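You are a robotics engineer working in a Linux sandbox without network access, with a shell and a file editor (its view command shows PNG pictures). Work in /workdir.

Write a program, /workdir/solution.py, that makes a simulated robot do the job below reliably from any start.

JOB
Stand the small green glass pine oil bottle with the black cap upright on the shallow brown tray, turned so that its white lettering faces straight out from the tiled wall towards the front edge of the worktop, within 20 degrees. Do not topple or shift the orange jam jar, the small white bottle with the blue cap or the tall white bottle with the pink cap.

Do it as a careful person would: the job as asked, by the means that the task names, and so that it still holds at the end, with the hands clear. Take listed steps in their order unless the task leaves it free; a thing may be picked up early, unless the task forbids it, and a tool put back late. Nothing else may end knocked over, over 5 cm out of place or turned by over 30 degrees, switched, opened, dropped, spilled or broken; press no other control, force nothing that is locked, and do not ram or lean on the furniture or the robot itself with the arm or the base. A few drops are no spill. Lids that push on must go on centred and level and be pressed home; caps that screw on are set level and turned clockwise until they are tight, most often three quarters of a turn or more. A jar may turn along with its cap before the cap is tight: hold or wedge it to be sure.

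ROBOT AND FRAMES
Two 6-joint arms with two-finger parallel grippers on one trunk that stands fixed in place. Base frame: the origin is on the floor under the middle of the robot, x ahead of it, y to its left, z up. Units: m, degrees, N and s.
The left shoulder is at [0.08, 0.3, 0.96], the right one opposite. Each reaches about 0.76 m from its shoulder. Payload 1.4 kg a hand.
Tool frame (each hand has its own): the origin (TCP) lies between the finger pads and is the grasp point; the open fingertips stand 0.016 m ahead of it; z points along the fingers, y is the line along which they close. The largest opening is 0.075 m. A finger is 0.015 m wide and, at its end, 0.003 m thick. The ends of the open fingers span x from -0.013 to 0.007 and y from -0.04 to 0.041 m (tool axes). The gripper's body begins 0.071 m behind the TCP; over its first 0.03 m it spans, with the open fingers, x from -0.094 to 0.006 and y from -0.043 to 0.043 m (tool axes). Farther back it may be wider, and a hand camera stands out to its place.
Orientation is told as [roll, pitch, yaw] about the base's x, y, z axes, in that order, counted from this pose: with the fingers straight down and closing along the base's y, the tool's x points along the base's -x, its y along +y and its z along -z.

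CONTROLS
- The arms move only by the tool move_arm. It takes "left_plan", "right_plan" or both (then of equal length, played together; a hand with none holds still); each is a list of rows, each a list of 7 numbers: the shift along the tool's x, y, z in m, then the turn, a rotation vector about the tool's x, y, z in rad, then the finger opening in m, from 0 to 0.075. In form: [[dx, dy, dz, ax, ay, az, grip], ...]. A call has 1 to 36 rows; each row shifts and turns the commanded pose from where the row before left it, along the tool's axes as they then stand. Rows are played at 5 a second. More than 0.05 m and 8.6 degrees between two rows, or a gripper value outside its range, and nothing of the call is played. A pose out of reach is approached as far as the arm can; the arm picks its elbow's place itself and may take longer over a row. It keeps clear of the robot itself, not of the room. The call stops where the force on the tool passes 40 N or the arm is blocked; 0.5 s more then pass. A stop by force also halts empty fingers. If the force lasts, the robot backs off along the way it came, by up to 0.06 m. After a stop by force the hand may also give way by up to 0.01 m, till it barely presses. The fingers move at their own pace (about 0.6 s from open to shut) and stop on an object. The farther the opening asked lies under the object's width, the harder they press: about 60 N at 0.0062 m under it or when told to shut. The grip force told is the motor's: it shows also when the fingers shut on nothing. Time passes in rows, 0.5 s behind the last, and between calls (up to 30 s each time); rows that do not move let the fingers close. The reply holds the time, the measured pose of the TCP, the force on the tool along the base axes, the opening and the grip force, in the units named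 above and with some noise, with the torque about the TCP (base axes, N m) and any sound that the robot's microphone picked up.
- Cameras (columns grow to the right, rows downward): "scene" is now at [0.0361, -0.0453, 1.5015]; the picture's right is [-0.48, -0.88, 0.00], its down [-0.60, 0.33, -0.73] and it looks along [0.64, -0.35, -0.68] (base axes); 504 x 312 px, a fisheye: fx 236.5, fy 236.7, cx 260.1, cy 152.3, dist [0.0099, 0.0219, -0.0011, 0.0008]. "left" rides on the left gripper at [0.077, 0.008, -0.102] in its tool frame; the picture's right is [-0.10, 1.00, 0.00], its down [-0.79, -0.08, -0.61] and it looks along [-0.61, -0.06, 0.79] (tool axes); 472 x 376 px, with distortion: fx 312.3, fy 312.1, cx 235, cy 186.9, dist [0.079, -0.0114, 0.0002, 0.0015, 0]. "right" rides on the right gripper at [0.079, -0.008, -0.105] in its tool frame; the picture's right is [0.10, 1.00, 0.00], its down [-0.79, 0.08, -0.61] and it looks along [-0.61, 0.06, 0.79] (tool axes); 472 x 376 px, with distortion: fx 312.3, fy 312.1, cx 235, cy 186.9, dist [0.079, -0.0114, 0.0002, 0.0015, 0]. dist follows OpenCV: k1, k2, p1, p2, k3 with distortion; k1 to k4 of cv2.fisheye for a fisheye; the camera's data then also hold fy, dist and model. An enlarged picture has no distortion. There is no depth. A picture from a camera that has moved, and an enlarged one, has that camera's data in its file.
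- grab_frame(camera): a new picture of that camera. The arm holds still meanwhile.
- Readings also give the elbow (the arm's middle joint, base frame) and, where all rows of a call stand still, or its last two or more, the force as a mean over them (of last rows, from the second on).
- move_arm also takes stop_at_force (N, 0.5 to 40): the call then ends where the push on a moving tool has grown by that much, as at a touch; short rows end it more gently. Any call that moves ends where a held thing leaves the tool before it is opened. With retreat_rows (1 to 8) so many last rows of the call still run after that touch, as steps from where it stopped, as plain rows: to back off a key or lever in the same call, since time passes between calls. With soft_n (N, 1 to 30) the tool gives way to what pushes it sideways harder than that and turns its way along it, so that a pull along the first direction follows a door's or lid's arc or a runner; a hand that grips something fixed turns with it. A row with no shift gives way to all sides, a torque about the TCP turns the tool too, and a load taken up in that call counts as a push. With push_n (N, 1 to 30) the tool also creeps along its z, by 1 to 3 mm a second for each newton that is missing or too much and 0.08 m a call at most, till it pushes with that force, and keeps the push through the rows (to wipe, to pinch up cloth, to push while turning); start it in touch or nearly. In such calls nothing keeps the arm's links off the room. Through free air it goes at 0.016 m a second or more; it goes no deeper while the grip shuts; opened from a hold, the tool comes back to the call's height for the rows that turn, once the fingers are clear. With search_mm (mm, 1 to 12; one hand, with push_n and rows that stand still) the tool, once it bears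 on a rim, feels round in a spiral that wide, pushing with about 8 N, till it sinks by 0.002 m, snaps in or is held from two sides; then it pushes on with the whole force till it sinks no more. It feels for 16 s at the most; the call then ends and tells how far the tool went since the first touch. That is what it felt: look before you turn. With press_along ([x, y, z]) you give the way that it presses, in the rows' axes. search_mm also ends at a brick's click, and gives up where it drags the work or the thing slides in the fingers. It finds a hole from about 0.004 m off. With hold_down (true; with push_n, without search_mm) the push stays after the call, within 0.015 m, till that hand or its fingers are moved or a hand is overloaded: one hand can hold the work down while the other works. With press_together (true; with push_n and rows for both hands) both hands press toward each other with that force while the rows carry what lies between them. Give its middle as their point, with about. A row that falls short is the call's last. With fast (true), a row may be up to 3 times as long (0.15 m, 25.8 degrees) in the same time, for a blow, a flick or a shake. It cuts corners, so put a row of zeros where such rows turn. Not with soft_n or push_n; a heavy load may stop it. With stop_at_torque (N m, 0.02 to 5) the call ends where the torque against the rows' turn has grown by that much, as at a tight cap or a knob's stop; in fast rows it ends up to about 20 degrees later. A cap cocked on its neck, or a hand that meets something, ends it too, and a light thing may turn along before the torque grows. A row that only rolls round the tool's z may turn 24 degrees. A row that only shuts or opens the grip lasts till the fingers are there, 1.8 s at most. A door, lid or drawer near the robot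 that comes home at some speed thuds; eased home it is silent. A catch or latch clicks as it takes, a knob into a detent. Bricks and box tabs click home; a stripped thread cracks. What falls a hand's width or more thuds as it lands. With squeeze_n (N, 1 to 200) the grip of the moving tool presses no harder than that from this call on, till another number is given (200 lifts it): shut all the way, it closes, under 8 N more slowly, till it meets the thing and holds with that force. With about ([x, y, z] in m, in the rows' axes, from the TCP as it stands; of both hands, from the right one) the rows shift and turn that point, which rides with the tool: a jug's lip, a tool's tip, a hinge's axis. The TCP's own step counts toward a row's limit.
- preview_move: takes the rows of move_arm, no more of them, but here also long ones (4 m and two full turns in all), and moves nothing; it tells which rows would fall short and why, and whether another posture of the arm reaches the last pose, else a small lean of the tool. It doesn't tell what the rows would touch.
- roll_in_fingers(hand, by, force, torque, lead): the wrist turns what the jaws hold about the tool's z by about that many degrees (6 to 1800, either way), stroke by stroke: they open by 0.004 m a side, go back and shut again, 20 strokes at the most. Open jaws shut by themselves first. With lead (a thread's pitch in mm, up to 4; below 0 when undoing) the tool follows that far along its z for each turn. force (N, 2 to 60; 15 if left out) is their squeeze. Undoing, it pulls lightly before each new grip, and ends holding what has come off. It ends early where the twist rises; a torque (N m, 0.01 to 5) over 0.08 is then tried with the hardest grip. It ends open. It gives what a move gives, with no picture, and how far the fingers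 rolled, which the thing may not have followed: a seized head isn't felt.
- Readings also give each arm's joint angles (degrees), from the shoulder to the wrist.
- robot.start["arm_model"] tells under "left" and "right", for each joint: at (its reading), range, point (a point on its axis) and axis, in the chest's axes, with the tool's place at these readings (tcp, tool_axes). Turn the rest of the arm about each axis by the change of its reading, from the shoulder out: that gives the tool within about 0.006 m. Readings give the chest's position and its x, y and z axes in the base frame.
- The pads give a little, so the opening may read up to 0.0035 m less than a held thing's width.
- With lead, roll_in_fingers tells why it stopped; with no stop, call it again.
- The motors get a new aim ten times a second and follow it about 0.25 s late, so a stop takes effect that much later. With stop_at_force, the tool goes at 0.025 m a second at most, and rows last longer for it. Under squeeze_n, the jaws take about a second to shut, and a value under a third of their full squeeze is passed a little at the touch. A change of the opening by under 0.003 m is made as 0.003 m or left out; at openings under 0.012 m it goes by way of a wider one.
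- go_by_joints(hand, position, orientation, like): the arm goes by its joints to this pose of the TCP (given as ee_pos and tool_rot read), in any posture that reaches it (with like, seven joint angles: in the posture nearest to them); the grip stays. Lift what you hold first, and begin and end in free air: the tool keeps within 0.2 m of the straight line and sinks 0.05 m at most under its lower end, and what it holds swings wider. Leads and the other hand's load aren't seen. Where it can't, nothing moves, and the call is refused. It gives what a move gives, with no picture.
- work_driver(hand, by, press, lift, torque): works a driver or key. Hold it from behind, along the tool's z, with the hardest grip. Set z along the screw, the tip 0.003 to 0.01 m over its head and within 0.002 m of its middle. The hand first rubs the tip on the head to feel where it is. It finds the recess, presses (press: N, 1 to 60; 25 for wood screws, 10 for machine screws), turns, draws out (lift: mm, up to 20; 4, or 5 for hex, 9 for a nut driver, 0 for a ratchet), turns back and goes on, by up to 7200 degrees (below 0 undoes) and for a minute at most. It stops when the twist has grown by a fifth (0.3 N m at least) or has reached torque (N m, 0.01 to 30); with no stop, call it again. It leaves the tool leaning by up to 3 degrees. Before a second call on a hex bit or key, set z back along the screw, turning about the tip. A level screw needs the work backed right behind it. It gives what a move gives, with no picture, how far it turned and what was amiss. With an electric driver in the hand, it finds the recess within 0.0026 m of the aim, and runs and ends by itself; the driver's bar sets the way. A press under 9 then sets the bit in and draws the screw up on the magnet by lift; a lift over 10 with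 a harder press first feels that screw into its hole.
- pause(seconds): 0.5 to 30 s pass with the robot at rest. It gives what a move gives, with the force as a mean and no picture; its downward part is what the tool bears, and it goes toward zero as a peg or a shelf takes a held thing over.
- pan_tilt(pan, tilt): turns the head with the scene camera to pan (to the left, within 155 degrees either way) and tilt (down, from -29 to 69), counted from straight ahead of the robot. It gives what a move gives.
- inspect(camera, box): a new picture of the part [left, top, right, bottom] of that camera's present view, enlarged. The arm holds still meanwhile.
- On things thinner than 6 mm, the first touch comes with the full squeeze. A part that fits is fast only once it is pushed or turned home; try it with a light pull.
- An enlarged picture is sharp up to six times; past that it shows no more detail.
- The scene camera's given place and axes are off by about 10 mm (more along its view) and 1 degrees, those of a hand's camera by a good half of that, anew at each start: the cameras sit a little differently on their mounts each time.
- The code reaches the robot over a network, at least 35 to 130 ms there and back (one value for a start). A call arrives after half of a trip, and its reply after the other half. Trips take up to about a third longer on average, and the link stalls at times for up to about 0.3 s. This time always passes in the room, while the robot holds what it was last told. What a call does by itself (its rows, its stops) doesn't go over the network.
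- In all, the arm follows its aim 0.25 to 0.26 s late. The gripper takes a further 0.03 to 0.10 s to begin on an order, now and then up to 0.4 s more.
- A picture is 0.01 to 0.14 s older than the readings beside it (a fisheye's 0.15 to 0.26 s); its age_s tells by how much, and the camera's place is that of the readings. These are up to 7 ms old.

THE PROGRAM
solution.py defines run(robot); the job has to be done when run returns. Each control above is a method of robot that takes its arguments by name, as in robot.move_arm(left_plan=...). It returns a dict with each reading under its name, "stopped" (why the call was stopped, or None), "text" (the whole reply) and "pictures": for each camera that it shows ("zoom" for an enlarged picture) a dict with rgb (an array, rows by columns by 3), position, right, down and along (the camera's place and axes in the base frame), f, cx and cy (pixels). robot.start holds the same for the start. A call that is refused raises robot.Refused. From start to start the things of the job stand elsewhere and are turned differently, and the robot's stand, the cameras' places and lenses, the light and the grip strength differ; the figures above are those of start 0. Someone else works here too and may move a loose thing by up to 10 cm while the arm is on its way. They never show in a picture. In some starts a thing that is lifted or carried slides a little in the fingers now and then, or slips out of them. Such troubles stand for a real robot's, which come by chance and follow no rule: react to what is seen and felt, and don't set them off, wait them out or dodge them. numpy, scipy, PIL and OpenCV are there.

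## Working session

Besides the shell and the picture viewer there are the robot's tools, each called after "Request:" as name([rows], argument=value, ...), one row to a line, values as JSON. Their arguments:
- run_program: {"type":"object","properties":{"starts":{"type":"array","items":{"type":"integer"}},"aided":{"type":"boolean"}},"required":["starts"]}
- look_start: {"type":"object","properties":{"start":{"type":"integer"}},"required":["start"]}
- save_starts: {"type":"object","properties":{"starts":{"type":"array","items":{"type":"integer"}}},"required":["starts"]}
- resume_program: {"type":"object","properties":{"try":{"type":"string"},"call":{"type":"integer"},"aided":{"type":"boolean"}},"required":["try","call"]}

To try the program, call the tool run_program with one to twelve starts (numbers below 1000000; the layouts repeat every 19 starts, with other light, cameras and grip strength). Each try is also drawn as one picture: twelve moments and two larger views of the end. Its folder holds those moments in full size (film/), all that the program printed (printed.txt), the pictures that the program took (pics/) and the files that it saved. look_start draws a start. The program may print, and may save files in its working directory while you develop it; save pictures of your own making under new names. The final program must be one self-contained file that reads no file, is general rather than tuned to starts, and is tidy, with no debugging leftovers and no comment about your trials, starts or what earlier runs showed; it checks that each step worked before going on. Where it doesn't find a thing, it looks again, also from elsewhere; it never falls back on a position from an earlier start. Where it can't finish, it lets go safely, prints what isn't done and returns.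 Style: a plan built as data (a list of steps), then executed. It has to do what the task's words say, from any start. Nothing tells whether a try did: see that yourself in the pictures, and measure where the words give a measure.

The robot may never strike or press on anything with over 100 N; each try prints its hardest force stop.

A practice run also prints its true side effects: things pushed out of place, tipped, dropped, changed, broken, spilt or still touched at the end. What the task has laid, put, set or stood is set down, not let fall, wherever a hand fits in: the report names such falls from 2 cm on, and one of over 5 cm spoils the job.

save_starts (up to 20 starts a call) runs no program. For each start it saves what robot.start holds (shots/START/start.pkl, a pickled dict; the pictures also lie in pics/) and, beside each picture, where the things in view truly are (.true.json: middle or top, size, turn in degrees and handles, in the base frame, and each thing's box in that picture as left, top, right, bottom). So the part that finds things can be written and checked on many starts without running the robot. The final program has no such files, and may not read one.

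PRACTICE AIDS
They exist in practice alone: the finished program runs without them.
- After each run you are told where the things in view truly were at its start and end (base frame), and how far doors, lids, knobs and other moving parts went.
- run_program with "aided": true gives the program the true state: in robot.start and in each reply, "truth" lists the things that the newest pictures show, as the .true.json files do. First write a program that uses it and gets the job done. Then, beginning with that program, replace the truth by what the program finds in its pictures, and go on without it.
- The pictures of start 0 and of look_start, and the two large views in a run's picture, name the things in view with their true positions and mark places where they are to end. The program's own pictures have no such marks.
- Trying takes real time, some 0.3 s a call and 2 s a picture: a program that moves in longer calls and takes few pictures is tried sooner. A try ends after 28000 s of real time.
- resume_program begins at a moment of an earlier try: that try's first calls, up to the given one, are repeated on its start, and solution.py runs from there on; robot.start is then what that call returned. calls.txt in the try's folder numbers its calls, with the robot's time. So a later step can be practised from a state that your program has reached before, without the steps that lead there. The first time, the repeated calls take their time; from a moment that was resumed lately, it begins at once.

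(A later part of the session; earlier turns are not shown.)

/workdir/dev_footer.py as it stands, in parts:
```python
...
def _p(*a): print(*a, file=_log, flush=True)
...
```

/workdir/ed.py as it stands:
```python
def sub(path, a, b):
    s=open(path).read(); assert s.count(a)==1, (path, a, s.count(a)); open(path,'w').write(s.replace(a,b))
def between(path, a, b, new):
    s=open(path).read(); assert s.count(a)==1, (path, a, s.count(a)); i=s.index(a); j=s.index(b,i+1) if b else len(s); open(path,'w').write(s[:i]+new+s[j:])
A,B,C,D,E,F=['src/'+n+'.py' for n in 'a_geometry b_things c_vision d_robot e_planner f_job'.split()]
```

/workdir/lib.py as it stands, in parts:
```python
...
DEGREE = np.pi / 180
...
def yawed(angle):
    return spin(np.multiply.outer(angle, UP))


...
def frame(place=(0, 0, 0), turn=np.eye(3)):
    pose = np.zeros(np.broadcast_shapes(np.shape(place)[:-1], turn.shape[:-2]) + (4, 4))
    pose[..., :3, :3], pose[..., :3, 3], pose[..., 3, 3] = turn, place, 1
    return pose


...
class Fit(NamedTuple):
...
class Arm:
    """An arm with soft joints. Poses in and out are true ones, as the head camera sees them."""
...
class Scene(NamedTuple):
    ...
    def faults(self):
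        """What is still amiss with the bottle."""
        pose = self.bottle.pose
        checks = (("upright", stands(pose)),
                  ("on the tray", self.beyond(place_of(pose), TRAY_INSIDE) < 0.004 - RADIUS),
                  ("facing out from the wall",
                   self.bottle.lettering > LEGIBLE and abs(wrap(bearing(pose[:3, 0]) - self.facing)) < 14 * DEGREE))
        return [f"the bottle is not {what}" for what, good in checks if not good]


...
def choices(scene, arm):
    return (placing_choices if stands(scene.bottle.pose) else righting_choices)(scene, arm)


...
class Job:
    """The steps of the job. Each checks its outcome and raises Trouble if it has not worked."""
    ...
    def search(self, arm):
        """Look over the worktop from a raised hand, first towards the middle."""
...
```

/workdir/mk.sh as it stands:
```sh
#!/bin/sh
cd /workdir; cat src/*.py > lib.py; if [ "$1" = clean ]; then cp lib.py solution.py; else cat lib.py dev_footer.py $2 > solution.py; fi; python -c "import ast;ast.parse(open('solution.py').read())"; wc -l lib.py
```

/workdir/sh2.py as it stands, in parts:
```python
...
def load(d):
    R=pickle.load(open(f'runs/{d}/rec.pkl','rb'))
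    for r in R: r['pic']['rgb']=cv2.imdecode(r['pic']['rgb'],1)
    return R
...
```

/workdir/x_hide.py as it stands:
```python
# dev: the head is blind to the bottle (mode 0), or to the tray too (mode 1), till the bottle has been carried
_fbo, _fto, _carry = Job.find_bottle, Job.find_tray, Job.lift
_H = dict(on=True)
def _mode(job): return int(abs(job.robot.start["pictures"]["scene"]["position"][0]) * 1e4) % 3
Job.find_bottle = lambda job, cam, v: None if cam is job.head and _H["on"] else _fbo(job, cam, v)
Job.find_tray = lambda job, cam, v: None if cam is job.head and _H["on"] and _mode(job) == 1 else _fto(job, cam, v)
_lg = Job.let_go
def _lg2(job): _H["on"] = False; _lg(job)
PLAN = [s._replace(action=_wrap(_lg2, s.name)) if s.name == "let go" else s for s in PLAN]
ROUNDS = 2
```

Request:
run_program(starts=[0,2,4,5,6,8], aided=true)

```text
start 0: the program ran to its end; ended at 200 s after 124 calls; force stops 0; side effects: none; picture: runs/026_start0/film.png
truly, at the start (base frame, m): pine oil bottle middle [0.68, 0.15, 0.959], turned -40.0 degrees; finds tray middle [0.52, -0.04, 0.921], turned -90.0 degrees; ink remover bottle middle [0.54, -0.1, 0.968], turned -90.0 degrees; preserve jar middle [0.69, -0.08, 0.966], turned 12.0 degrees; silk wash bottle middle [0.551, -0.32, 1.005], turned 79.0 degrees; scouring sponge middle [0.628, 0.249, 0.987]; sponge middle [0.625, 0.24, 0.928]; dish cloth middle [0.641, 0.249, 0.953], its own corners [[0.64, 0.297, 0.946], [0.634, 0.291, 0.947], [0.569, 0.276, 0.941], [0.585, 0.281, 0.95]], 38% lying open; room light switch middle [0.245, -0.79, 1.174], turned to 10.0 degrees (shut -10.0, open 10.0); lid middle [0.68, 0.15, 0.997], turned -40.0 degrees; second filling valve middle [0.408, -0.672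, 1.368], turned to -0.0 degrees (shut 0.0, open 90.0)
truly, at the end (base frame, m): pine oil bottle middle [0.52, -0.038, 0.963], turned -87.0 degrees; finds tray middle [0.514, -0.043, 0.921], turned -86.0 degrees; ink remover bottle middle [0.538, -0.101, 0.968], turned -86.0 degrees; preserve jar middle [0.69, -0.08, 0.966], turned 12.0 degrees; silk wash bottle middle [0.551, -0.32, 1.005], turned 79.0 degrees; scouring sponge middle [0.628, 0.249, 0.987]; sponge middle [0.625, 0.24, 0.928]; dish cloth middle [0.641, 0.249, 0.953], its own corners [[0.64, 0.297, 0.946], [0.634, 0.291, 0.947], [0.569, 0.276, 0.941], [0.585, 0.281, 0.95]], 38% lying open; lid middle [0.52, -0.038, 1.001], turned -87.0 degrees; second filling valve middle [0.408, -0.672, 1.368], turned to -0.0 degrees (shut 0.0, open 90.0)
truly, parts that move: room light switch turns from -10 (shut) to 10 (open) degrees: 10 at the start, 10 to 10 on the way, 10 at the end; second filling valve turns from 0 (shut) to 90 (open) degrees: -0 at the start, -0 to -0 on the way, -0 at the end; tap spout turns from -37 (shut) to 20 (open) degrees: -37 at the start, -37 to -37 on the way, -37 at the end; cold tap turns from 0 (shut) to 90 (open) degrees: 0 at the start, 0 to 0 on the way, 0 at the end; hot tap turns from 0 (shut) to 90 (open) degrees: -0 at the start, -0 to -0 on the way, -0 at the end
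Could not carry the bottle over the tray and turn it: the fingers stand at 0.021 m, not on the bottle's body.
Done: the bottle stands on the tray with its lettering facing out from the wall.

start 2: the program ran to its end; ended at 204 s after 124 calls; force stops 0; side effects: none; picture: runs/026_start2/film.png
truly, at the start (base frame, m): pine oil bottle middle [0.68, 0.15, 0.959], turned -40.0 degrees; finds tray middle [0.52, -0.04, 0.921], turned -90.0 degrees; ink remover bottle middle [0.54, -0.1, 0.968], turned -90.0 degrees; preserve jar middle [0.684, -0.023, 0.966], turned -1.0 degrees; silk wash bottle middle [0.583, -0.219, 1.005], turned -102.0 degrees; scouring sponge middle [0.628, 0.249, 0.987]; sponge middle [0.625, 0.24, 0.928]; dish cloth middle [0.641, 0.249, 0.953], its own corners [[0.64, 0.297, 0.946], [0.634, 0.291, 0.947], [0.569, 0.276, 0.941], [0.585, 0.281, 0.95]], 38% lying open; room light switch middle [0.245, -0.79, 1.174], turned to 10.0 degrees (shut -10.0, open 10.0); lid middle [0.68, 0.15, 0.997], turned -40.0 degrees; second filling valve middle [0.408, -0.672, 1.368], turned to -0.0 degrees (shut 0.0, open 90.0)
truly, at the end (base frame, m): pine oil bottle middle [0.526, -0.035, 0.963], turned -90.0 degrees; finds tray middle [0.52, -0.04, 0.921], turned -90.0 degrees; ink remover bottle middle [0.54, -0.1, 0.968], turned -90.0 degrees; preserve jar middle [0.684, -0.023, 0.966], turned -1.0 degrees; silk wash bottle middle [0.583, -0.219, 1.005], turned -102.0 degrees; scouring sponge middle [0.628, 0.249, 0.987]; sponge middle [0.625, 0.24, 0.928]; dish cloth middle [0.641, 0.249, 0.953], its own corners [[0.64, 0.297, 0.946], [0.634, 0.291, 0.947], [0.569, 0.276, 0.941], [0.585, 0.281, 0.95]], 38% lying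 open; room light switch middle [0.245, -0.79, 1.174], turned to 10.0 degrees (shut -10.0, open 10.0); lid middle [0.526, -0.035, 1.001], turned -90.0 degrees; second filling valve middle [0.408, -0.672, 1.368], turned to -0.0 degrees (shut 0.0, open 90.0)
truly, parts that move: room light switch turns from -10 (shut) to 10 (open) degrees: 10 at the start, 10 to 10 on the way, 10 at the end; second filling valve turns from 0 (shut) to 90 (open) degrees: -0 at the start, -0 to -0 on the way, -0 at the end; tap spout turns from -37 (shut) to 20 (open) degrees: -37 at the start, -37 to -37 on the way, -37 at the end; cold tap turns from 0 (shut) to 90 (open) degrees: 0 at the start, 0 to 0 on the way, 0 at the end; hot tap turns from 0 (shut) to 90 (open) degrees: -0 at the start, -0 to -0 on the way, -0 at the end
Could not carry the bottle over the tray and turn it: the bottle has slid too far down in the fingers.
Done: the bottle stands on the tray with its lettering facing out from the wall.

start 4: the program ran to its end; ended at 183 s after 109 calls; force stops 0; side effects: none; picture: runs/026_start4/film.png
truly, at the start (base frame, m): pine oil bottle middle [0.68, 0.15, 0.959], turned -40.0 degrees; finds tray middle [0.52, -0.04, 0.921], turned -90.0 degrees; ink remover bottle middle [0.54, -0.1, 0.968], turned -90.0 degrees; preserve jar middle [0.636, -0.069, 0.966], turned 139.0 degrees; silk wash bottle middle [0.561, -0.288, 1.005], turned 146.0 degrees; scouring sponge middle [0.628, 0.249, 0.987]; sponge middle [0.625, 0.24, 0.928]; dish cloth middle [0.641, 0.249, 0.953], its own corners [[0.64, 0.297, 0.946], [0.634, 0.291, 0.947], [0.569, 0.276, 0.941], [0.585, 0.281, 0.95]], 38% lying open; room light switch middle [0.245, -0.79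, 1.174], turned to 10.0 degrees (shut -10.0, open 10.0); lid middle [0.68, 0.15, 0.997], turned -40.0 degrees; second filling valve middle [0.408, -0.672, 1.368], turned to -0.0 degrees (shut 0.0, open 90.0)
truly, at the end (base frame, m): pine oil bottle middle [0.523, -0.019, 0.963], turned -89.0 degrees; finds tray middle [0.52, -0.04, 0.921], turned -90.0 degrees; ink remover bottle middle [0.54, -0.1, 0.968], turned -90.0 degrees; preserve jar middle [0.636, -0.069, 0.966], turned 139.0 degrees; silk wash bottle middle [0.561, -0.288, 1.005], turned 146.0 degrees; scouring sponge middle [0.628, 0.249, 0.987]; sponge middle [0.625, 0.24, 0.928]; dish cloth middle [0.641, 0.249, 0.953], its own corners [[0.64, 0.297, 0.946], [0.634, 0.291, 0.947], [0.569, 0.276, 0.941], [0.585, 0.281, 0.95]], 38% lying open; room light switch middle [0.245, -0.79, 1.174], turned to 10.0 degrees (shut -10.0, open 10.0); lid middle [0.523, -0.019, 1.001], turned -89.0 degrees; second filling valve middle [0.408, -0.672, 1.368], turned to -0.0 degrees (shut 0.0, open 90.0)
truly, parts that move: room light switch turns from -10 (shut) to 10 (open) degrees: 10 at the start, 10 to 10 on the way, 10 at the end; second filling valve turns from 0 (shut) to 90 (open) degrees: -0 at the start, -0 to -0 on the way, -0 at the end; tap spout turns from -37 (shut) to 20 (open) degrees: -37 at the start, -37 to -37 on the way, -37 at the end; cold tap turns from 0 (shut) to 90 (open) degrees: 0 at the start, 0 to 0 on the way, 0 at the end; hot tap turns from 0 (shut) to 90 (open) degrees: -0 at the start, -0 to -0 on the way, -0 at the end
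Could not carry the bottle over the tray and turn it: the left arm was stopped: stopped in row 5 (left hand): the held thing left the tool; the commanded pose is now the measured one.
Done: the bottle stands on the tray with its lettering facing out from the wall.

start 5: the program ran to its end; ended at 185 s after 114 calls; force stops 0; side effects: none; picture: runs/026_start5/film.png
truly, at the start (base frame, m): pine oil bottle middle [0.68, 0.15, 0.959], turned -40.0 degrees; finds tray middle [0.52, -0.04, 0.921], turned -90.0 degrees; ink remover bottle middle [0.54, -0.1, 0.968], turned -90.0 degrees; preserve jar middle [0.683, -0.144, 0.966], turned 75.0 degrees; silk wash bottle middle [0.566, -0.321, 1.005], turned -158.0 degrees; scouring sponge middle [0.628, 0.249, 0.987]; sponge middle [0.625, 0.24, 0.928]; dish cloth middle [0.641, 0.249, 0.953], its own corners [[0.64, 0.297, 0.946], [0.634, 0.291, 0.947], [0.569, 0.276, 0.941], [0.585, 0.281, 0.95]], 38% lying open
truly, at the end (base frame, m): pine oil bottle middle [0.526, -0.034, 0.963], turned -89.0 degrees; finds tray middle [0.52, -0.04, 0.921], turned -90.0 degrees; ink remover bottle middle [0.54, -0.1, 0.968], turned -90.0 degrees; preserve jar middle [0.683, -0.144, 0.966], turned 75.0 degrees; silk wash bottle middle [0.566, -0.321, 1.005], turned -158.0 degrees; scouring sponge middle [0.628, 0.249, 0.987]; sponge middle [0.625, 0.24, 0.928]; dish cloth middle [0.641, 0.249, 0.953], its own corners [[0.64, 0.297, 0.946], [0.634, 0.291, 0.947], [0.569, 0.276, 0.941], [0.585, 0.281, 0.95]], 38% lying open; room light switch middle [0.245, -0.79, 1.174], turned to 10.0 degrees (shut -10.0, open 10.0); lid middle [0.526, -0.034, 1.001], turned -89.0 degrees; second filling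 valve middle [0.408, -0.672, 1.368], turned to -0.0 degrees (shut 0.0, open 90.0)
truly, parts that move: tap spout turns from -37 (shut) to 20 (open) degrees: -37 at the start, -37 to -37 on the way, -37 at the end; cold tap turns from 0 (shut) to 90 (open) degrees: 0 at the start, 0 to 0 on the way, 0 at the end; hot tap turns from 0 (shut) to 90 (open) degrees: -0 at the start, -0 to -0 on the way, -0 at the end; second filling valve turns from 0 (shut) to 90 (open) degrees: -0 at the start, -0 to -0 on the way, -0 at the end; room light switch turns from -10 (shut) to 10 (open) degrees: 10 at the start, 10 to 10 on the way, 10 at the end
Could not carry the bottle over the tray and turn it: the fingers stand at 0.020 m, not on the bottle's body.
Done: the bottle stands on the tray with its lettering facing out from the wall.

start 6: the program ran to its end; ended at 115 s after 72 calls; force stops 0; side effects: none; picture: runs/026_start6/film.png
truly, at the start (base frame, m): pine oil bottle middle [0.68, 0.15, 0.959], turned -40.0 degrees; finds tray middle [0.52, -0.04, 0.921], turned -90.0 degrees; ink remover bottle middle [0.54, -0.1, 0.968], turned -90.0 degrees; preserve jar middle [0.708, -0.127, 0.966], turned -159.0 degrees; silk wash bottle middle [0.581, -0.239, 1.005], turned 126.0 degrees; scouring sponge middle [0.628, 0.249, 0.987]; sponge middle [0.625, 0.24, 0.928]; dish cloth middle [0.641, 0.249, 0.953], its own corners [[0.64, 0.297, 0.946], [0.634, 0.291, 0.947], [0.569, 0.276, 0.941], [0.585, 0.281, 0.95]], 38% lying open; lid middle [0.68, 0.15, 0.997], turned -40.0 degrees
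truly, at the end (base frame, m): pine oil bottle middle [0.527, 0.014, 0.963], turned -77.0 degrees; finds tray middle [0.52, -0.04, 0.921], turned -90.0 degrees; ink remover bottle middle [0.54, -0.1, 0.968], turned -90.0 degrees; preserve jar middle [0.708, -0.127, 0.966], turned -159.0 degrees; silk wash bottle middle [0.581, -0.239, 1.005], turned 126.0 degrees; scouring sponge middle [0.628, 0.249, 0.987]; sponge middle [0.625, 0.24, 0.928]; dish cloth middle [0.641, 0.249, 0.953], its own corners [[0.64, 0.297, 0.946], [0.634, 0.291, 0.947], [0.569, 0.276, 0.941], [0.585, 0.281, 0.95]], 38% lying open; room light switch middle [0.245, -0.79, 1.174], turned to 10.0 degrees (shut -10.0, open 10.0); lid middle [0.527, 0.014, 1.001], turned -77.0 degrees; second filling valve middle [0.408, -0.672, 1.368], turned to -0.0 degrees (shut 0.0, open 90.0)
truly, parts that move: tap spout turns from -37 (shut) to 20 (open) degrees: -37 at the start, -37 to -37 on the way, -37 at the end; cold tap turns from 0 (shut) to 90 (open) degrees: 0 at the start, 0 to 0 on the way, 0 at the end; hot tap turns from 0 (shut) to 90 (open) degrees: -0 at the start, -0 to -0 on the way, -0 at the end; room light switch turns from -10 (shut) to 10 (open) degrees: 10 at the start, 10 to 10 on the way, 10 at the end; second filling valve turns from 0 (shut) to 90 (open) degrees: -0 at the start, -0 to -0 on the way, -0 at the end
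Could not carry the bottle over the tray and turn it: the fingers stand at 0.020 m, not on the bottle's body.
Done: the bottle stands on the tray with its lettering facing out from the wall.

start 8: the program ran to its end; ended at 213 s after 128 calls; force stops 0; side effects: none; picture: runs/026_start8/film.png
truly, at the start (base frame, m): pine oil bottle middle [0.68, 0.15, 0.959], turned -40.0 degrees; finds tray middle [0.52, -0.04, 0.921], turned -90.0 degrees; ink remover bottle middle [0.54, -0.1, 0.968], turned -90.0 degrees; preserve jar middle [0.669, 0.041, 0.966], turned -1.0 degrees; silk wash bottle middle [0.558, -0.221, 1.005], turned 172.0 degrees; scouring sponge middle [0.628, 0.249, 0.987]; sponge middle [0.625, 0.24, 0.928]; dish cloth middle [0.641, 0.249, 0.953], its own corners [[0.64, 0.297, 0.946], [0.634, 0.291, 0.947], [0.569, 0.276, 0.941], [0.585, 0.281, 0.95]], 38% lying open; lid middle [0.68, 0.15, 0.997], turned -40.0 degrees
truly, at the end (base frame, m): pine oil bottle middle [0.522, -0.033, 0.963], turned -88.0 degrees; finds tray middle [0.52, -0.041, 0.921], turned -90.0 degrees; ink remover bottle middle [0.54, -0.1, 0.968], turned -90.0 degrees; preserve jar middle [0.669, 0.041, 0.966], turned -1.0 degrees; silk wash bottle middle [0.558, -0.221, 1.005], turned 172.0 degrees; scouring sponge middle [0.628, 0.249, 0.988]; sponge middle [0.625, 0.24, 0.928]; dish cloth middle [0.641, 0.249, 0.953], its own corners [[0.64, 0.297, 0.946], [0.634, 0.291, 0.947], [0.569, 0.276, 0.941], [0.585, 0.281, 0.95]], 38% lying open; lid middle [0.522, -0.033, 1.001], turned -88.0 degrees; second filling valve middle [0.408, -0.672, 1.368], turned to -0.0 degrees (shut 0.0, open 90.0)
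truly, parts that move: tap spout turns from -37 (shut) to 20 (open) degrees: -37 at the start, -37 to -37 on the way, -37 at the end; cold tap turns from 0 (shut) to 90 (open) degrees: 0 at the start, 0 to 0 on the way, 0 at the end; hot tap turns from 0 (shut) to 90 (open) degrees: -0 at the start, -0 to -0 on the way, -0 at the end; second filling valve turns from 0 (shut) to 90 (open) degrees: -0 at the start, -0 to -0 on the way, -0 at the end; room light switch turns from -10 (shut) to 10 (open) degrees: 10 at the start, 10 to 10 on the way, 10 at the end
Could not carry the bottle over the tray and turn it: the fingers stand at 0.020 m, not on the bottle's body.
Done: the bottle stands on the tray with its lettering facing out from the wall.
```

```bash
cd /workdir && cat > t25.py <<'E'
import re,sys,glob,numpy as np
E=[]
for d in sorted(glob.glob('runs/02[2-6]_start*')+glob.glob('runs/01[3-7]_start*')):
    try: L=open(d+'/log.txt').read().split('\n')
    except: continue
    best=None
    for l in L:
        if l.startswith('=='): best=None; step=l
        m=re.search(r"fit \((\[.*?\]), 'axis', (\[.*?\]), 'dir', (\S+), (\S+), (\S+)\) \S+ B (\[.*?\]) yaw (\S+) tilt (\d+)",l)
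        if m and 'survey' in step and eval(m[2])[2]>.9 and float(m[5])>0 and int(m[8])<5: best=(float(m[3]),float(m[7]),eval(m[6]),float(m[5]))
        m=re.search(r"facing (\S+) \{",l)
        if m and best:
            est=(best[0]-float(m[1])+180)%360-180; tru=(best[1]+90+180)%360-180
            E.append((round(tru),round(est-tru,1),best[3],d[5:]))
a=np.array([e[:2] for e in E]); 
for lo,hi in((0,25),(25,60),(60,180)):
    k=(abs(a[:,0])>=lo)&(abs(a[:,0])<hi); print(lo,hi,k.sum(),a[k,1].mean().round(1),a[k,1].std().round(1),a[k,1].min(),a[k,1].max())
E
python t25.py
```

```text
0 25 24 -1.3 1.1 -3.9 0.8
25 60 25 0.6 1.3 -3.6 2.2
60 180 7 -0.8 1.6 -2.6 2.6
```

```bash
cd /workdir && python - <<'E'
from ed import *
sub(E,"self.facing)) < 14 * DEGREE","self.facing)) < 13 * DEGREE")
E
cat > x_moved.py <<'E'
# dev: the first look round places the bottle or the tray wrongly, as if it had been moved after that look
_sv = Job.survey
_M = dict(n=0)
_BY = {361: ("b", .022, 0), 554: ("b", 0, -.024), 557: ("b", .07, .07), 471: ("b", -.04, .02), 178: ("t", .02, .01), 382: ("t", -.03, .06), 420: ("b", .1, 0)}
def _s(job):
    _sv(job); _M["n"] += 1
    if _M["n"] == 1:
        what, x, y = _BY[int(abs(job.robot.start['pictures']['scene']['position'][0]) * 1e4)]; sh = frame((x, y, 0))
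        if what == "b":
            job.bottle = sh @ job.bottle; job.scene = job.scene._replace(bottle=job.scene.bottle._replace(pose=job.bottle))
        else: job.scene = job.scene._replace(tray=sh @ job.scene.tray)
        _p("   SLIP faked", what, x, y)
Job.survey = _s
ROUNDS = 4
E
./mk.sh dev x_moved.py
```

```text
1182 lib.py
```

Request:
run_program(starts=[0,2,4,5,6,8], aided=true)

```text
start 0: the program ran to its end; ended at 114 s after 78 calls; force stops 0; side effects: none; picture: runs/027_start0/film.png
truly, at the start (base frame, m): pine oil bottle middle [0.68, 0.15, 0.959], turned -40.0 degrees; finds tray middle [0.52, -0.04, 0.921], turned -90.0 degrees; ink remover bottle middle [0.54, -0.1, 0.968], turned -90.0 degrees; preserve jar middle [0.69, -0.08, 0.966], turned 12.0 degrees; silk wash bottle middle [0.551, -0.32, 1.005], turned 79.0 degrees; scouring sponge middle [0.628, 0.249, 0.987]; sponge middle [0.625, 0.24, 0.928]; dish cloth middle [0.641, 0.249, 0.953], its own corners [[0.64, 0.297, 0.946], [0.634, 0.291, 0.947], [0.569, 0.276, 0.941], [0.585, 0.281, 0.95]], 38% lying open; room light switch middle [0.245, -0.79, 1.174], turned to 10.0 degrees (shut -10.0, open 10.0); lid middle [0.68, 0.15, 0.997], turned -40.0 degrees; second filling valve middle [0.408, -0.672, 1.368], turned to -0.0 degrees (shut 0.0, open 90.0)
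truly, at the end (base frame, m): pine oil bottle middle [0.509, -0.027, 0.963], turned -89.0 degrees; finds tray middle [0.52, -0.04, 0.921], turned -90.0 degrees; ink remover bottle middle [0.54, -0.1, 0.968], turned -90.0 degrees; preserve jar middle [0.69, -0.08, 0.966], turned 12.0 degrees; silk wash bottle middle [0.551, -0.32, 1.005], turned 79.0 degrees; scouring sponge middle [0.628, 0.249, 0.987]; sponge middle [0.625, 0.24, 0.928]; dish cloth middle [0.641, 0.249, 0.953], its own corners [[0.64, 0.297, 0.946], [0.634, 0.291, 0.947], [0.569, 0.276, 0.941], [0.585, 0.281, 0.95]], 38% lying open; lid middle [0.509, -0.027, 1.001], turned -89.0 degrees; second filling valve middle [0.408, -0.672, 1.368], turned to -0.0 degrees (shut 0.0, open 90.0)
truly, parts that move: room light switch turns from -10 (shut) to 10 (open) degrees: 10 at the start, 10 to 10 on the way, 10 at the end; second filling valve turns from 0 (shut) to 90 (open) degrees: -0 at the start, -0 to -0 on the way, -0 at the end; tap spout turns from -37 (shut) to 20 (open) degrees: -37 at the start, -37 to -37 on the way, -37 at the end; cold tap turns from 0 (shut) to 90 (open) degrees: 0 at the start, 0 to 0 on the way, 0 at the end; hot tap turns from 0 (shut) to 90 (open) degrees: -0 at the start, -0 to -0 on the way, -0 at the end
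Done: the bottle stands on the tray with its lettering facing out from the wall.

start 2: the program ran to its end; ended at 116 s after 80 calls; force stops 0; side effects: none; picture: runs/027_start2/film.png
truly, at the start (base frame, m): pine oil bottle middle [0.68, 0.15, 0.959], turned -40.0 degrees; finds tray middle [0.52, -0.04, 0.921], turned -90.0 degrees; ink remover bottle middle [0.54, -0.1, 0.968], turned -90.0 degrees; preserve jar middle [0.684, -0.023, 0.966], turned -1.0 degrees; silk wash bottle middle [0.583, -0.219, 1.005], turned -102.0 degrees; scouring sponge middle [0.628, 0.249, 0.987]; sponge middle [0.625, 0.24, 0.928]; dish cloth middle [0.641, 0.249, 0.953], its own corners [[0.64, 0.297, 0.946], [0.634, 0.291, 0.947], [0.569, 0.276, 0.941], [0.585, 0.281, 0.95]], 38% lying open; room light switch middle [0.245, -0.79, 1.174], turned to 10.0 degrees (shut -10.0, open 10.0); lid middle [0.68, 0.15, 0.997], turned -40.0 degrees; second filling valve middle [0.408, -0.672, 1.368], turned to -0.0 degrees (shut 0.0, open 90.0)
truly, at the end (base frame, m): pine oil bottle middle [0.521, -0.021, 0.963], turned -91.0 degrees; finds tray middle [0.52, -0.04, 0.921], turned -90.0 degrees; ink remover bottle middle [0.54, -0.1, 0.968], turned -90.0 degrees; preserve jar middle [0.684, -0.023, 0.966], turned -1.0 degrees; silk wash bottle middle [0.583, -0.219, 1.005], turned -102.0 degrees; scouring sponge middle [0.628, 0.249, 0.987]; sponge middle [0.625, 0.24, 0.928]; dish cloth middle [0.641, 0.249, 0.953], its own corners [[0.64, 0.297, 0.946], [0.634, 0.291, 0.947], [0.569, 0.276, 0.941], [0.585, 0.281, 0.95]], 38% lying open; room light switch middle [0.245, -0.79, 1.174], turned to 10.0 degrees (shut -10.0, open 10.0); lid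 middle [0.521, -0.021, 1.001], turned -91.0 degrees; second filling valve middle [0.408, -0.672, 1.368], turned to -0.0 degrees (shut 0.0, open 90.0)
truly, parts that move: room light switch turns from -10 (shut) to 10 (open) degrees: 10 at the start, 10 to 10 on the way, 10 at the end; second filling valve turns from 0 (shut) to 90 (open) degrees: -0 at the start, -0 to -0 on the way, -0 at the end; tap spout turns from -37 (shut) to 20 (open) degrees: -37 at the start, -37 to -37 on the way, -37 at the end; cold tap turns from 0 (shut) to 90 (open) degrees: 0 at the start, 0 to 0 on the way, 0 at the end; hot tap turns from 0 (shut) to 90 (open) degrees: -0 at the start, -0 to -0 on the way, -0 at the end
Could not choose a hand: no hand can get at the bottle and the tray safely.
Done: the bottle stands on the tray with its lettering facing out from the wall.

start 4: the program ran to its end; ended at 116 s after 76 calls; force stops 0; side effects: none; picture: runs/027_start4/film.png
truly, at the start (base frame, m): pine oil bottle middle [0.68, 0.15, 0.959], turned -40.0 degrees; finds tray middle [0.52, -0.04, 0.921], turned -90.0 degrees; ink remover bottle middle [0.54, -0.1, 0.968], turned -90.0 degrees; preserve jar middle [0.636, -0.069, 0.966], turned 139.0 degrees; silk wash bottle middle [0.561, -0.288, 1.005], turned 146.0 degrees; scouring sponge middle [0.628, 0.249, 0.987]; sponge middle [0.625, 0.24, 0.928]; dish cloth middle [0.641, 0.249, 0.953], its own corners [[0.64, 0.297, 0.946], [0.634, 0.291, 0.947], [0.569, 0.276, 0.941], [0.585, 0.281, 0.95]], 38% lying open; room light switch middle [0.245, -0.79, 1.174], turned to 10.0 degrees (shut -10.0, open 10.0); lid middle [0.68, 0.15, 0.997], turned -40.0 degrees; second filling valve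 middle [0.408, -0.672, 1.368], turned to -0.0 degrees (shut 0.0, open 90.0)
truly, at the end (base frame, m): pine oil bottle middle [0.529, 0.001, 0.963], turned -92.0 degrees; finds tray middle [0.52, -0.04, 0.921], turned -90.0 degrees; ink remover bottle middle [0.54, -0.1, 0.968], turned -90.0 degrees; preserve jar middle [0.636, -0.069, 0.966], turned 139.0 degrees; silk wash bottle middle [0.561, -0.288, 1.005], turned 146.0 degrees; scouring sponge middle [0.628, 0.249, 0.987]; sponge middle [0.625, 0.24, 0.928]; dish cloth middle [0.641, 0.249, 0.953], its own corners [[0.64, 0.297, 0.946], [0.634, 0.291, 0.947], [0.569, 0.276, 0.941], [0.585, 0.281, 0.95]], 38% lying open; room light switch middle [0.245, -0.79, 1.174], turned to 10.0 degrees (shut -10.0, open 10.0); lid middle [0.529, 0.001, 1.001], turned -92.0 degrees; second filling valve middle [0.408, -0.672, 1.368], turned to -0.0 degrees (shut 0.0, open 90.0)
truly, parts that move: room light switch turns from -10 (shut) to 10 (open) degrees: 10 at the start, 10 to 10 on the way, 10 at the end; second filling valve turns from 0 (shut) to 90 (open) degrees: -0 at the start, -0 to -0 on the way, -0 at the end; tap spout turns from -37 (shut) to 20 (open) degrees: -37 at the start, -37 to -37 on the way, -37 at the end; cold tap turns from 0 (shut) to 90 (open) degrees: 0 at the start, 0 to 0 on the way, 0 at the end; hot tap turns from 0 (shut) to 90 (open) degrees: -0 at the start, -0 to -0 on the way, -0 at the end
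Done: the bottle stands on the tray with its lettering facing out from the wall.

start 5: the program ran to its end; ended at 146 s after 93 calls; force stops 0; side effects: none; picture: runs/027_start5/film.png
truly, at the start (base frame, m): pine oil bottle middle [0.68, 0.15, 0.959], turned -40.0 degrees; finds tray middle [0.52, -0.04, 0.921], turned -90.0 degrees; ink remover bottle middle [0.54, -0.1, 0.968], turned -90.0 degrees; preserve jar middle [0.683, -0.144, 0.966], turned 75.0 degrees; silk wash bottle middle [0.566, -0.321, 1.005], turned -158.0 degrees; scouring sponge middle [0.628, 0.249, 0.987]; sponge middle [0.625, 0.24, 0.928]; dish cloth middle [0.641, 0.249, 0.953], its own corners [[0.64, 0.297, 0.946], [0.634, 0.291, 0.947], [0.569, 0.276, 0.941], [0.585, 0.281, 0.95]], 38% lying open
truly, at the end (base frame, m): pine oil bottle middle [0.528, -0.022, 0.963], turned -91.0 degrees; finds tray middle [0.52, -0.04, 0.921], turned -90.0 degrees; ink remover bottle middle [0.54, -0.1, 0.968], turned -90.0 degrees; preserve jar middle [0.683, -0.144, 0.966], turned 75.0 degrees; silk wash bottle middle [0.566, -0.321, 1.005], turned -158.0 degrees; scouring sponge middle [0.628, 0.249, 0.987]; sponge middle [0.625, 0.24, 0.928]; dish cloth middle [0.641, 0.249, 0.953], its own corners [[0.64, 0.297, 0.946], [0.634, 0.291, 0.947], [0.569, 0.276, 0.941], [0.585, 0.281, 0.95]], 38% lying open; room light switch middle [0.245, -0.79, 1.174], turned to 10.0 degrees (shut -10.0, open 10.0); lid middle [0.528, -0.022, 1.001], turned -91.0 degrees; second filling valve middle [0.408, -0.672, 1.368], turned to -0.0 degrees (shut 0.0, open 90.0)
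truly, parts that move: tap spout turns from -37 (shut) to 20 (open) degrees: -37 at the start, -37 to -37 on the way, -37 at the end; cold tap turns from 0 (shut) to 90 (open) degrees: 0 at the start, 0 to 0 on the way, 0 at the end; hot tap turns from 0 (shut) to 90 (open) degrees: -0 at the start, -0 to -0 on the way, -0 at the end; room light switch turns from -10 (shut) to 10 (open) degrees: 10 at the start, 10 to 10 on the way, 10 at the end; second filling valve turns from 0 (shut) to 90 (open) degrees: -0 at the start, -0 to -0 on the way, -0 at the end
Could not hover before the bottle: the bottle seems to have moved.
Done: the bottle stands on the tray with its lettering facing out from the wall.

start 6: the program ran to its end; ended at 149 s after 94 calls; force stops 0; side effects: none; picture: runs/027_start6/film.png
truly, at the start (base frame, m): pine oil bottle middle [0.68, 0.15, 0.959], turned -40.0 degrees; finds tray middle [0.52, -0.04, 0.921], turned -90.0 degrees; ink remover bottle middle [0.54, -0.1, 0.968], turned -90.0 degrees; preserve jar middle [0.708, -0.127, 0.966], turned -159.0 degrees; silk wash bottle middle [0.581, -0.239, 1.005], turned 126.0 degrees; scouring sponge middle [0.628, 0.249, 0.987]; sponge middle [0.625, 0.24, 0.928]; dish cloth middle [0.641, 0.249, 0.953], its own corners [[0.64, 0.297, 0.946], [0.634, 0.291, 0.947], [0.569, 0.276, 0.941], [0.585, 0.281, 0.95]], 38% lying open; lid middle [0.68, 0.15, 0.997], turned -40.0 degrees
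truly, at the end (base frame, m): pine oil bottle middle [0.522, -0.02, 0.963], turned -91.0 degrees; finds tray middle [0.52, -0.04, 0.921], turned -90.0 degrees; ink remover bottle middle [0.54, -0.1, 0.968], turned -90.0 degrees; preserve jar middle [0.708, -0.127, 0.966], turned -159.0 degrees; silk wash bottle middle [0.581, -0.239, 1.005], turned 126.0 degrees; scouring sponge middle [0.628, 0.249, 0.987]; sponge middle [0.625, 0.24, 0.928]; dish cloth middle [0.641, 0.249, 0.953], its own corners [[0.64, 0.297, 0.946], [0.634, 0.291, 0.947], [0.569, 0.276, 0.941], [0.585, 0.281, 0.95]], 38% lying open; room light switch middle [0.245, -0.79, 1.174], turned to 10.0 degrees (shut -10.0, open 10.0); lid middle [0.522, -0.02, 1.001], turned -91.0 degrees; second filling valve middle [0.408, -0.672, 1.368], turned to -0.0 degrees (shut 0.0, open 90.0)
truly, parts that move: tap spout turns from -37 (shut) to 20 (open) degrees: -37 at the start, -37 to -37 on the way, -37 at the end; cold tap turns from 0 (shut) to 90 (open) degrees: 0 at the start, 0 to 0 on the way, 0 at the end; hot tap turns from 0 (shut) to 90 (open) degrees: -0 at the start, -0 to -0 on the way, -0 at the end; room light switch turns from -10 (shut) to 10 (open) degrees: 10 at the start, 10 to 10 on the way, 10 at the end; second filling valve turns from 0 (shut) to 90 (open) degrees: -0 at the start, -0 to -0 on the way, -0 at the end
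Could not hover before the bottle: the bottle seems to have moved.
Done: the bottle stands on the tray with its lettering facing out from the wall.

start 8: the program ran to its end; ended at 150 s after 91 calls; force stops 0; side effects: none; picture: runs/027_start8/film.png
truly, at the start (base frame, m): pine oil bottle middle [0.68, 0.15, 0.959], turned -40.0 degrees; finds tray middle [0.52, -0.04, 0.921], turned -90.0 degrees; ink remover bottle middle [0.54, -0.1, 0.968], turned -90.0 degrees; preserve jar middle [0.669, 0.041, 0.966], turned -1.0 degrees; silk wash bottle middle [0.558, -0.221, 1.005], turned 172.0 degrees; scouring sponge middle [0.628, 0.249, 0.987]; sponge middle [0.625, 0.24, 0.928]; dish cloth middle [0.641, 0.249, 0.953], its own corners [[0.64, 0.297, 0.946], [0.634, 0.291, 0.947], [0.569, 0.276, 0.941], [0.585, 0.281, 0.95]], 38% lying open; lid middle [0.68, 0.15, 0.997], turned -40.0 degrees
truly, at the end (base frame, m): pine oil bottle middle [0.522, -0.018, 0.963], turned -91.0 degrees; finds tray middle [0.52, -0.04, 0.921], turned -90.0 degrees; ink remover bottle middle [0.54, -0.1, 0.968], turned -90.0 degrees; preserve jar middle [0.669, 0.041, 0.966], turned -1.0 degrees; silk wash bottle middle [0.558, -0.221, 1.005], turned 172.0 degrees; scouring sponge middle [0.628, 0.249, 0.988]; sponge middle [0.625, 0.24, 0.928]; dish cloth middle [0.641, 0.249, 0.953], its own corners [[0.64, 0.297, 0.946], [0.634, 0.291, 0.947], [0.569, 0.276, 0.941], [0.585, 0.281, 0.95]], 38% lying open; lid middle [0.522, -0.018, 1.001], turned -91.0 degrees; second filling valve middle [0.408, -0.672, 1.368], turned to -0.0 degrees (shut 0.0, open 90.0)
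truly, parts that move: tap spout turns from -37 (shut) to 20 (open) degrees: -37 at the start, -37 to -37 on the way, -37 at the end; cold tap turns from 0 (shut) to 90 (open) degrees: 0 at the start, 0 to 0 on the way, 0 at the end; hot tap turns from 0 (shut) to 90 (open) degrees: -0 at the start, -0 to -0 on the way, -0 at the end; second filling valve turns from 0 (shut) to 90 (open) degrees: -0 at the start, -0 to -0 on the way, -0 at the end
Could not hover before the bottle: the bottle seems to have moved.
Done: the bottle stands on the tray with its lettering facing out from the wall.
```

```bash
cd /workdir && cat t22.py | head -30; cat > t26.py <<'E'
import pickle,sys
from lib import *
class R:
    def __init__(s,n): s.start=pickle.load(open(f'shots/{n}/start.pkl','rb'))
r=R(0); arms=[Arm(r,h) for h in('left','right')]
for jar in [(0.69,-0.08),(0.669,0.041)]:
  print('jar',jar)
  for x in np.arange(0.78,0.57,-0.02):
    row=''
    for y in np.arange(0.25,0.04,-0.02):
        if np.hypot(x-.68,y-.15)>0.105: row+='      '; continue
        if np.hypot(x-jar[0],y-jar[1])<0.055 or np.hypot(x-.628,y-.249)<0.07: row+='     #'; continue
        sc=Scene(frame((0.52,-0.04,0.914),yawed(np.pi/2)),np.pi,{'jam jar':np.array(jar),'blue-capped bottle':np.array((0.54,-0.1)),'pink-capped bottle':np.array((0.55,-0.3)),'pile of sponges':np.array((0.628,0.249))},Fit(frame((x,y,0.914),yawed(-130*DEGREE)),1,None,1))
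        o=[c for a in arms for c in choices(sc,a)]
        c=min(o,key=lambda c:c.cost,default=None)
        row+='     -' if c is None else f' {min(c.cost,999):4.0f}{c.arm.hand[0]}'
    print(f'{x:.2f}',row,flush=True)
E
time python t26.py
```

```text
from lib import *
import pickle,time,sys
from multiprocessing import Pool
class R: start=pickle.load(open('shots/0/start.pkl','rb'))
arms=[Arm(R,h) for h in ('left','right')]
def one(a):
  (x,y),h=a
  pose=frame((x,y,.914+RADIUS),LYING[h])@frame((0,0,-.045)); out=''
  for k in range(4):
    sc=Scene(frame((.52,-.04,.914),yawed(np.pi/2)),np.pi,{"jam jar":np.array((0.69,-0.03)),"blue-capped bottle":np.array((.54,-.1)),"pink-capped bottle":np.array((.55,-.32)),"pile of sponges":np.array((.628,.249))},Fit(pose,1,None,0))
    c=min((c for a in arms for c in choices(sc,a)),key=lambda c:c.cost,default=None)
    if c is None or c.cost>HOPELESS: out+='NO'; break
    a=c.arm; a.tool=raised(pose@c.grasp,LIFT)
    try: n=len(carrying_way(sc,a,inv(c.grasp),raised(c.goal,.03)))
    except Trouble: n='X'
    out+=f"{a.hand[0]}{'S' if stands(c.goal) else 'V%d'%np.degrees(bearing(c.goal[:3,2]))}:{c.cost:.0f}/{n} "
    if stands(c.goal): break
    pose=c.goal
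  return f"{h*15}: {out}"
if __name__=='__main__':
  for p in [(.62,.13),(.55,.11),(.48,.08),(.53,-.0)]:
    t=time.time(); print(p,' | '.join(Pool(2).map(one,[(p,h) for h in range(0,24,2)])),round(time.time()-t))
jar (0.69, -0.08)
0.78                              -     -     -                        
0.76                  -     -     -     -     -     -     -            
0.74            -  139l  103l   83l   80l   92l  118l     -     -      
0.72          88l   71l   39l   24l   20l   18l   20l   27l   65l      
0.70    75l   76l   53l   33l   25l   12l    9l    8l    9l   12l   18l
0.68      #     #     #   37l   25l   10l    4l    2l    3l    4l    7l
0.66      #     #     #     #   29l   15l    2l    0l    0l    1l    2l
0.64            #     #     #   36l   15l    2l    0l    0l    0l      
0.62            #     #     #   36l   14l    2l    0l    0l    0l      
0.60                  #     #   24l    7l    1l    0l    0l            
0.58                             6l    2l    0l                        
jar (0.669, 0.041)
0.78                              -     -     -                        
0.76                  -     -     -     -     -     -     -            
0.74            -  139l  103l   83l   80l   95l  145l     -     -      
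0.72          88l   71l   39l   24l   20l   29l   70l     -     -      
0.70    75l   76l   53l   33l   25l   13l   19l   64l     -     #     #
0.68      #     #     #   37l   25l   11l   13l   65l     #     #     #
0.66      #     #     #     #   29l   17l   12l   56l     #     #     #
0.64            #     #     #   36l   18l    6l   17l   37l     #      
0.62            #     #     #   36l   15l    3l    3l    5l   12l      
0.60                  #     #   24l    7l    1l    0l    0l            
0.58                             6l    2l    0l                        
real	3m47.217s
user	3m41.489s
sys	0m1.155s
```

```bash
cd /workdir && ./mk.sh dev x_hide.py
```

```text
1182 lib.py
```

Request:
run_program(starts=[0,6,4], aided=true)

```text
start 0: the program ran to its end; ended at 283 s after 176 calls; force stops 0; side effects: none; picture: runs/028_start0/film.png
truly, at the start (base frame, m): pine oil bottle middle [0.68, 0.15, 0.959], turned -40.0 degrees; finds tray middle [0.52, -0.04, 0.921], turned -90.0 degrees; ink remover bottle middle [0.54, -0.1, 0.968], turned -90.0 degrees; preserve jar middle [0.69, -0.08, 0.966], turned 12.0 degrees; silk wash bottle middle [0.551, -0.32, 1.005], turned 79.0 degrees; scouring sponge middle [0.628, 0.249, 0.987]; sponge middle [0.625, 0.24, 0.928]; dish cloth middle [0.641, 0.249, 0.953], its own corners [[0.64, 0.297, 0.946], [0.634, 0.291, 0.947], [0.569, 0.276, 0.941], [0.585, 0.281, 0.95]], 38% lying open; room light switch middle [0.245, -0.79, 1.174], turned to 10.0 degrees (shut -10.0, open 10.0); lid middle [0.68, 0.15, 0.997], turned -40.0 degrees; second filling valve middle [0.408, -0.672, 1.368], turned to -0.0 degrees (shut 0.0, open 90.0)
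truly, at the end (base frame, m): pine oil bottle middle [0.652, 0.15, 0.959], turned -40.0 degrees; finds tray middle [0.52, -0.04, 0.921], turned -90.0 degrees; ink remover bottle middle [0.54, -0.1, 0.968], turned -90.0 degrees; preserve jar middle [0.69, -0.08, 0.966], turned 12.0 degrees; silk wash bottle middle [0.551, -0.32, 1.005], turned 79.0 degrees; scouring sponge middle [0.628, 0.249, 0.987]; sponge middle [0.625, 0.24, 0.928]; dish cloth middle [0.641, 0.249, 0.953], its own corners [[0.64, 0.297, 0.946], [0.634, 0.291, 0.947], [0.569, 0.276, 0.941], [0.585, 0.281, 0.95]], 38% lying open; lid middle [0.652, 0.15, 0.997], turned -40.0 degrees; second filling valve middle [0.408, -0.672, 1.368], turned to -0.0 degrees (shut 0.0, open 90.0)
truly, parts that move: room light switch turns from -10 (shut) to 10 (open) degrees: 10 at the start, 10 to 10 on the way, 10 at the end; second filling valve turns from 0 (shut) to 90 (open) degrees: -0 at the start, -0 to -0 on the way, -0 at the end; tap spout turns from -37 (shut) to 20 (open) degrees: -37 at the start, -37 to -37 on the way, -37 at the end; cold tap turns from 0 (shut) to 90 (open) degrees: 0 at the start, 0 to 0 on the way, 0 at the end; hot tap turns from 0 (shut) to 90 (open) degrees: -0 at the start, -0 to -0 on the way, -0 at the end; first filling valve turns from 0 (shut) to 90 (open) degrees: -0 at the start, -0 to -0 on the way, -0 at the end; freshener button slides from 0 (shut) to 4 (open) mm: -0 at the start, -0 to -0 on the way, -0 at the end
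Could not see that nothing has moved: the tray has moved.
Could not see that nothing has moved: the tray has moved.
Could not look round: the tray is not to be seen.
Not done: could not look round: the tray is not to be seen.

start 6: the program ran to its end; ended at 199 s after 124 calls; force stops 0; side effects: none; picture: runs/028_start6/film.png
truly, at the start (base frame, m): pine oil bottle middle [0.68, 0.15, 0.959], turned -40.0 degrees; finds tray middle [0.52, -0.04, 0.921], turned -90.0 degrees; ink remover bottle middle [0.54, -0.1, 0.968], turned -90.0 degrees; preserve jar middle [0.708, -0.127, 0.966], turned -159.0 degrees; silk wash bottle middle [0.581, -0.239, 1.005], turned 126.0 degrees; scouring sponge middle [0.628, 0.249, 0.987]; sponge middle [0.625, 0.24, 0.928]; dish cloth middle [0.641, 0.249, 0.953], its own corners [[0.64, 0.297, 0.946], [0.634, 0.291, 0.947], [0.569, 0.276, 0.941], [0.585, 0.281, 0.95]], 38% lying open; lid middle [0.68, 0.15, 0.997], turned -40.0 degrees
truly, at the end (base frame, m): pine oil bottle middle [0.68, 0.15, 0.959], turned -40.0 degrees; finds tray middle [0.52, -0.04, 0.921], turned -90.0 degrees; ink remover bottle middle [0.54, -0.1, 0.968], turned -90.0 degrees; preserve jar middle [0.708, -0.127, 0.966], turned -159.0 degrees; silk wash bottle middle [0.581, -0.239, 1.005], turned 126.0 degrees; scouring sponge middle [0.628, 0.249, 0.987]; sponge middle [0.625, 0.24, 0.928]; dish cloth middle [0.641, 0.249, 0.953], its own corners [[0.64, 0.297, 0.946], [0.634, 0.291, 0.947], [0.569, 0.276, 0.941], [0.585, 0.281, 0.95]], 38% lying open; lid middle [0.68, 0.15, 0.997], turned -40.0 degrees; second filling valve middle [0.408, -0.672, 1.368], turned to -0.0 degrees (shut 0.0, open 90.0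)
truly, parts that move: second filling valve turns from 0 (shut) to 90 (open) degrees: -0 at the start, -0 to -0 on the way, -0 at the end; tap spout turns from -37 (shut) to 20 (open) degrees: -37 at the start, -37 to -37 on the way, -37 at the end; cold tap turns from 0 (shut) to 90 (open) degrees: 0 at the start, 0 to 0 on the way, 0 at the end; hot tap turns from 0 (shut) to 90 (open) degrees: -0 at the start, -0 to -0 on the way, -0 at the end; freshener button slides from 0 (shut) to 4 (open) mm: -0 at the start, -0 to -0 on the way, -0 at the end
Could not hover before the bottle: the bottle seems to have moved.
Could not look round: the tray is not to be seen.
Could not look round: the tray is not to be seen.
Not done: could not look round: the tray is not to be seen.

start 4: the program ran to its end; ended at 149 s after 99 calls; force stops 0; side effects: none; picture: runs/028_start4/film.png
truly, at the start (base frame, m): pine oil bottle middle [0.68, 0.15, 0.959], turned -40.0 degrees; finds tray middle [0.52, -0.04, 0.921], turned -90.0 degrees; ink remover bottle middle [0.54, -0.1, 0.968], turned -90.0 degrees; preserve jar middle [0.636, -0.069, 0.966], turned 139.0 degrees; silk wash bottle middle [0.561, -0.288, 1.005], turned 146.0 degrees; scouring sponge middle [0.628, 0.249, 0.987]; sponge middle [0.625, 0.24, 0.928]; dish cloth middle [0.641, 0.249, 0.953], its own corners [[0.64, 0.297, 0.946], [0.634, 0.291, 0.947], [0.569, 0.276, 0.941], [0.585, 0.281, 0.95]], 38% lying open; room light switch middle [0.245, -0.79, 1.174], turned to 10.0 degrees (shut -10.0, open 10.0); lid middle [0.68, 0.15, 0.997], turned -40.0 degrees; second filling valve middle [0.408, -0.672, 1.368], turned to -0.0 degrees (shut 0.0, open 90.0)
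truly, at the end (base frame, m): pine oil bottle middle [0.525, -0.024, 0.963], turned -94.0 degrees; finds tray middle [0.52, -0.04, 0.921], turned -90.0 degrees; ink remover bottle middle [0.54, -0.1, 0.968], turned -90.0 degrees; preserve jar middle [0.636, -0.069, 0.966], turned 139.0 degrees; silk wash bottle middle [0.561, -0.288, 1.005], turned 146.0 degrees; scouring sponge middle [0.628, 0.249, 0.988]; sponge middle [0.625, 0.24, 0.928]; dish cloth middle [0.641, 0.249, 0.953], its own corners [[0.64, 0.297, 0.946], [0.634, 0.291, 0.947], [0.569, 0.276, 0.941], [0.585, 0.281, 0.95]], 38% lying open; room light switch middle [0.245, -0.79, 1.174], turned to 10.0 degrees (shut -10.0, open 10.0); lid middle [0.525, -0.024, 1.001], turned -94.0 degrees; second filling valve middle [0.408, -0.672, 1.368], turned to -0.0 degrees (shut 0.0, open 90.0)
truly, parts that move: room light switch turns from -10 (shut) to 10 (open) degrees: 10 at the start, 10 to 10 on the way, 10 at the end; second filling valve turns from 0 (shut) to 90 (open) degrees: -0 at the start, -0 to -0 on the way, -0 at the end; tap spout turns from -37 (shut) to 20 (open) degrees: -37 at the start, -37 to -37 on the way, -37 at the end; cold tap turns from 0 (shut) to 90 (open) degrees: 0 at the start, 0 to 0 on the way, 0 at the end; hot tap turns from 0 (shut) to 90 (open) degrees: -0 at the start, -0 to -0 on the way, -0 at the end
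Done: the bottle stands on the tray with its lettering facing out from the wall.
```

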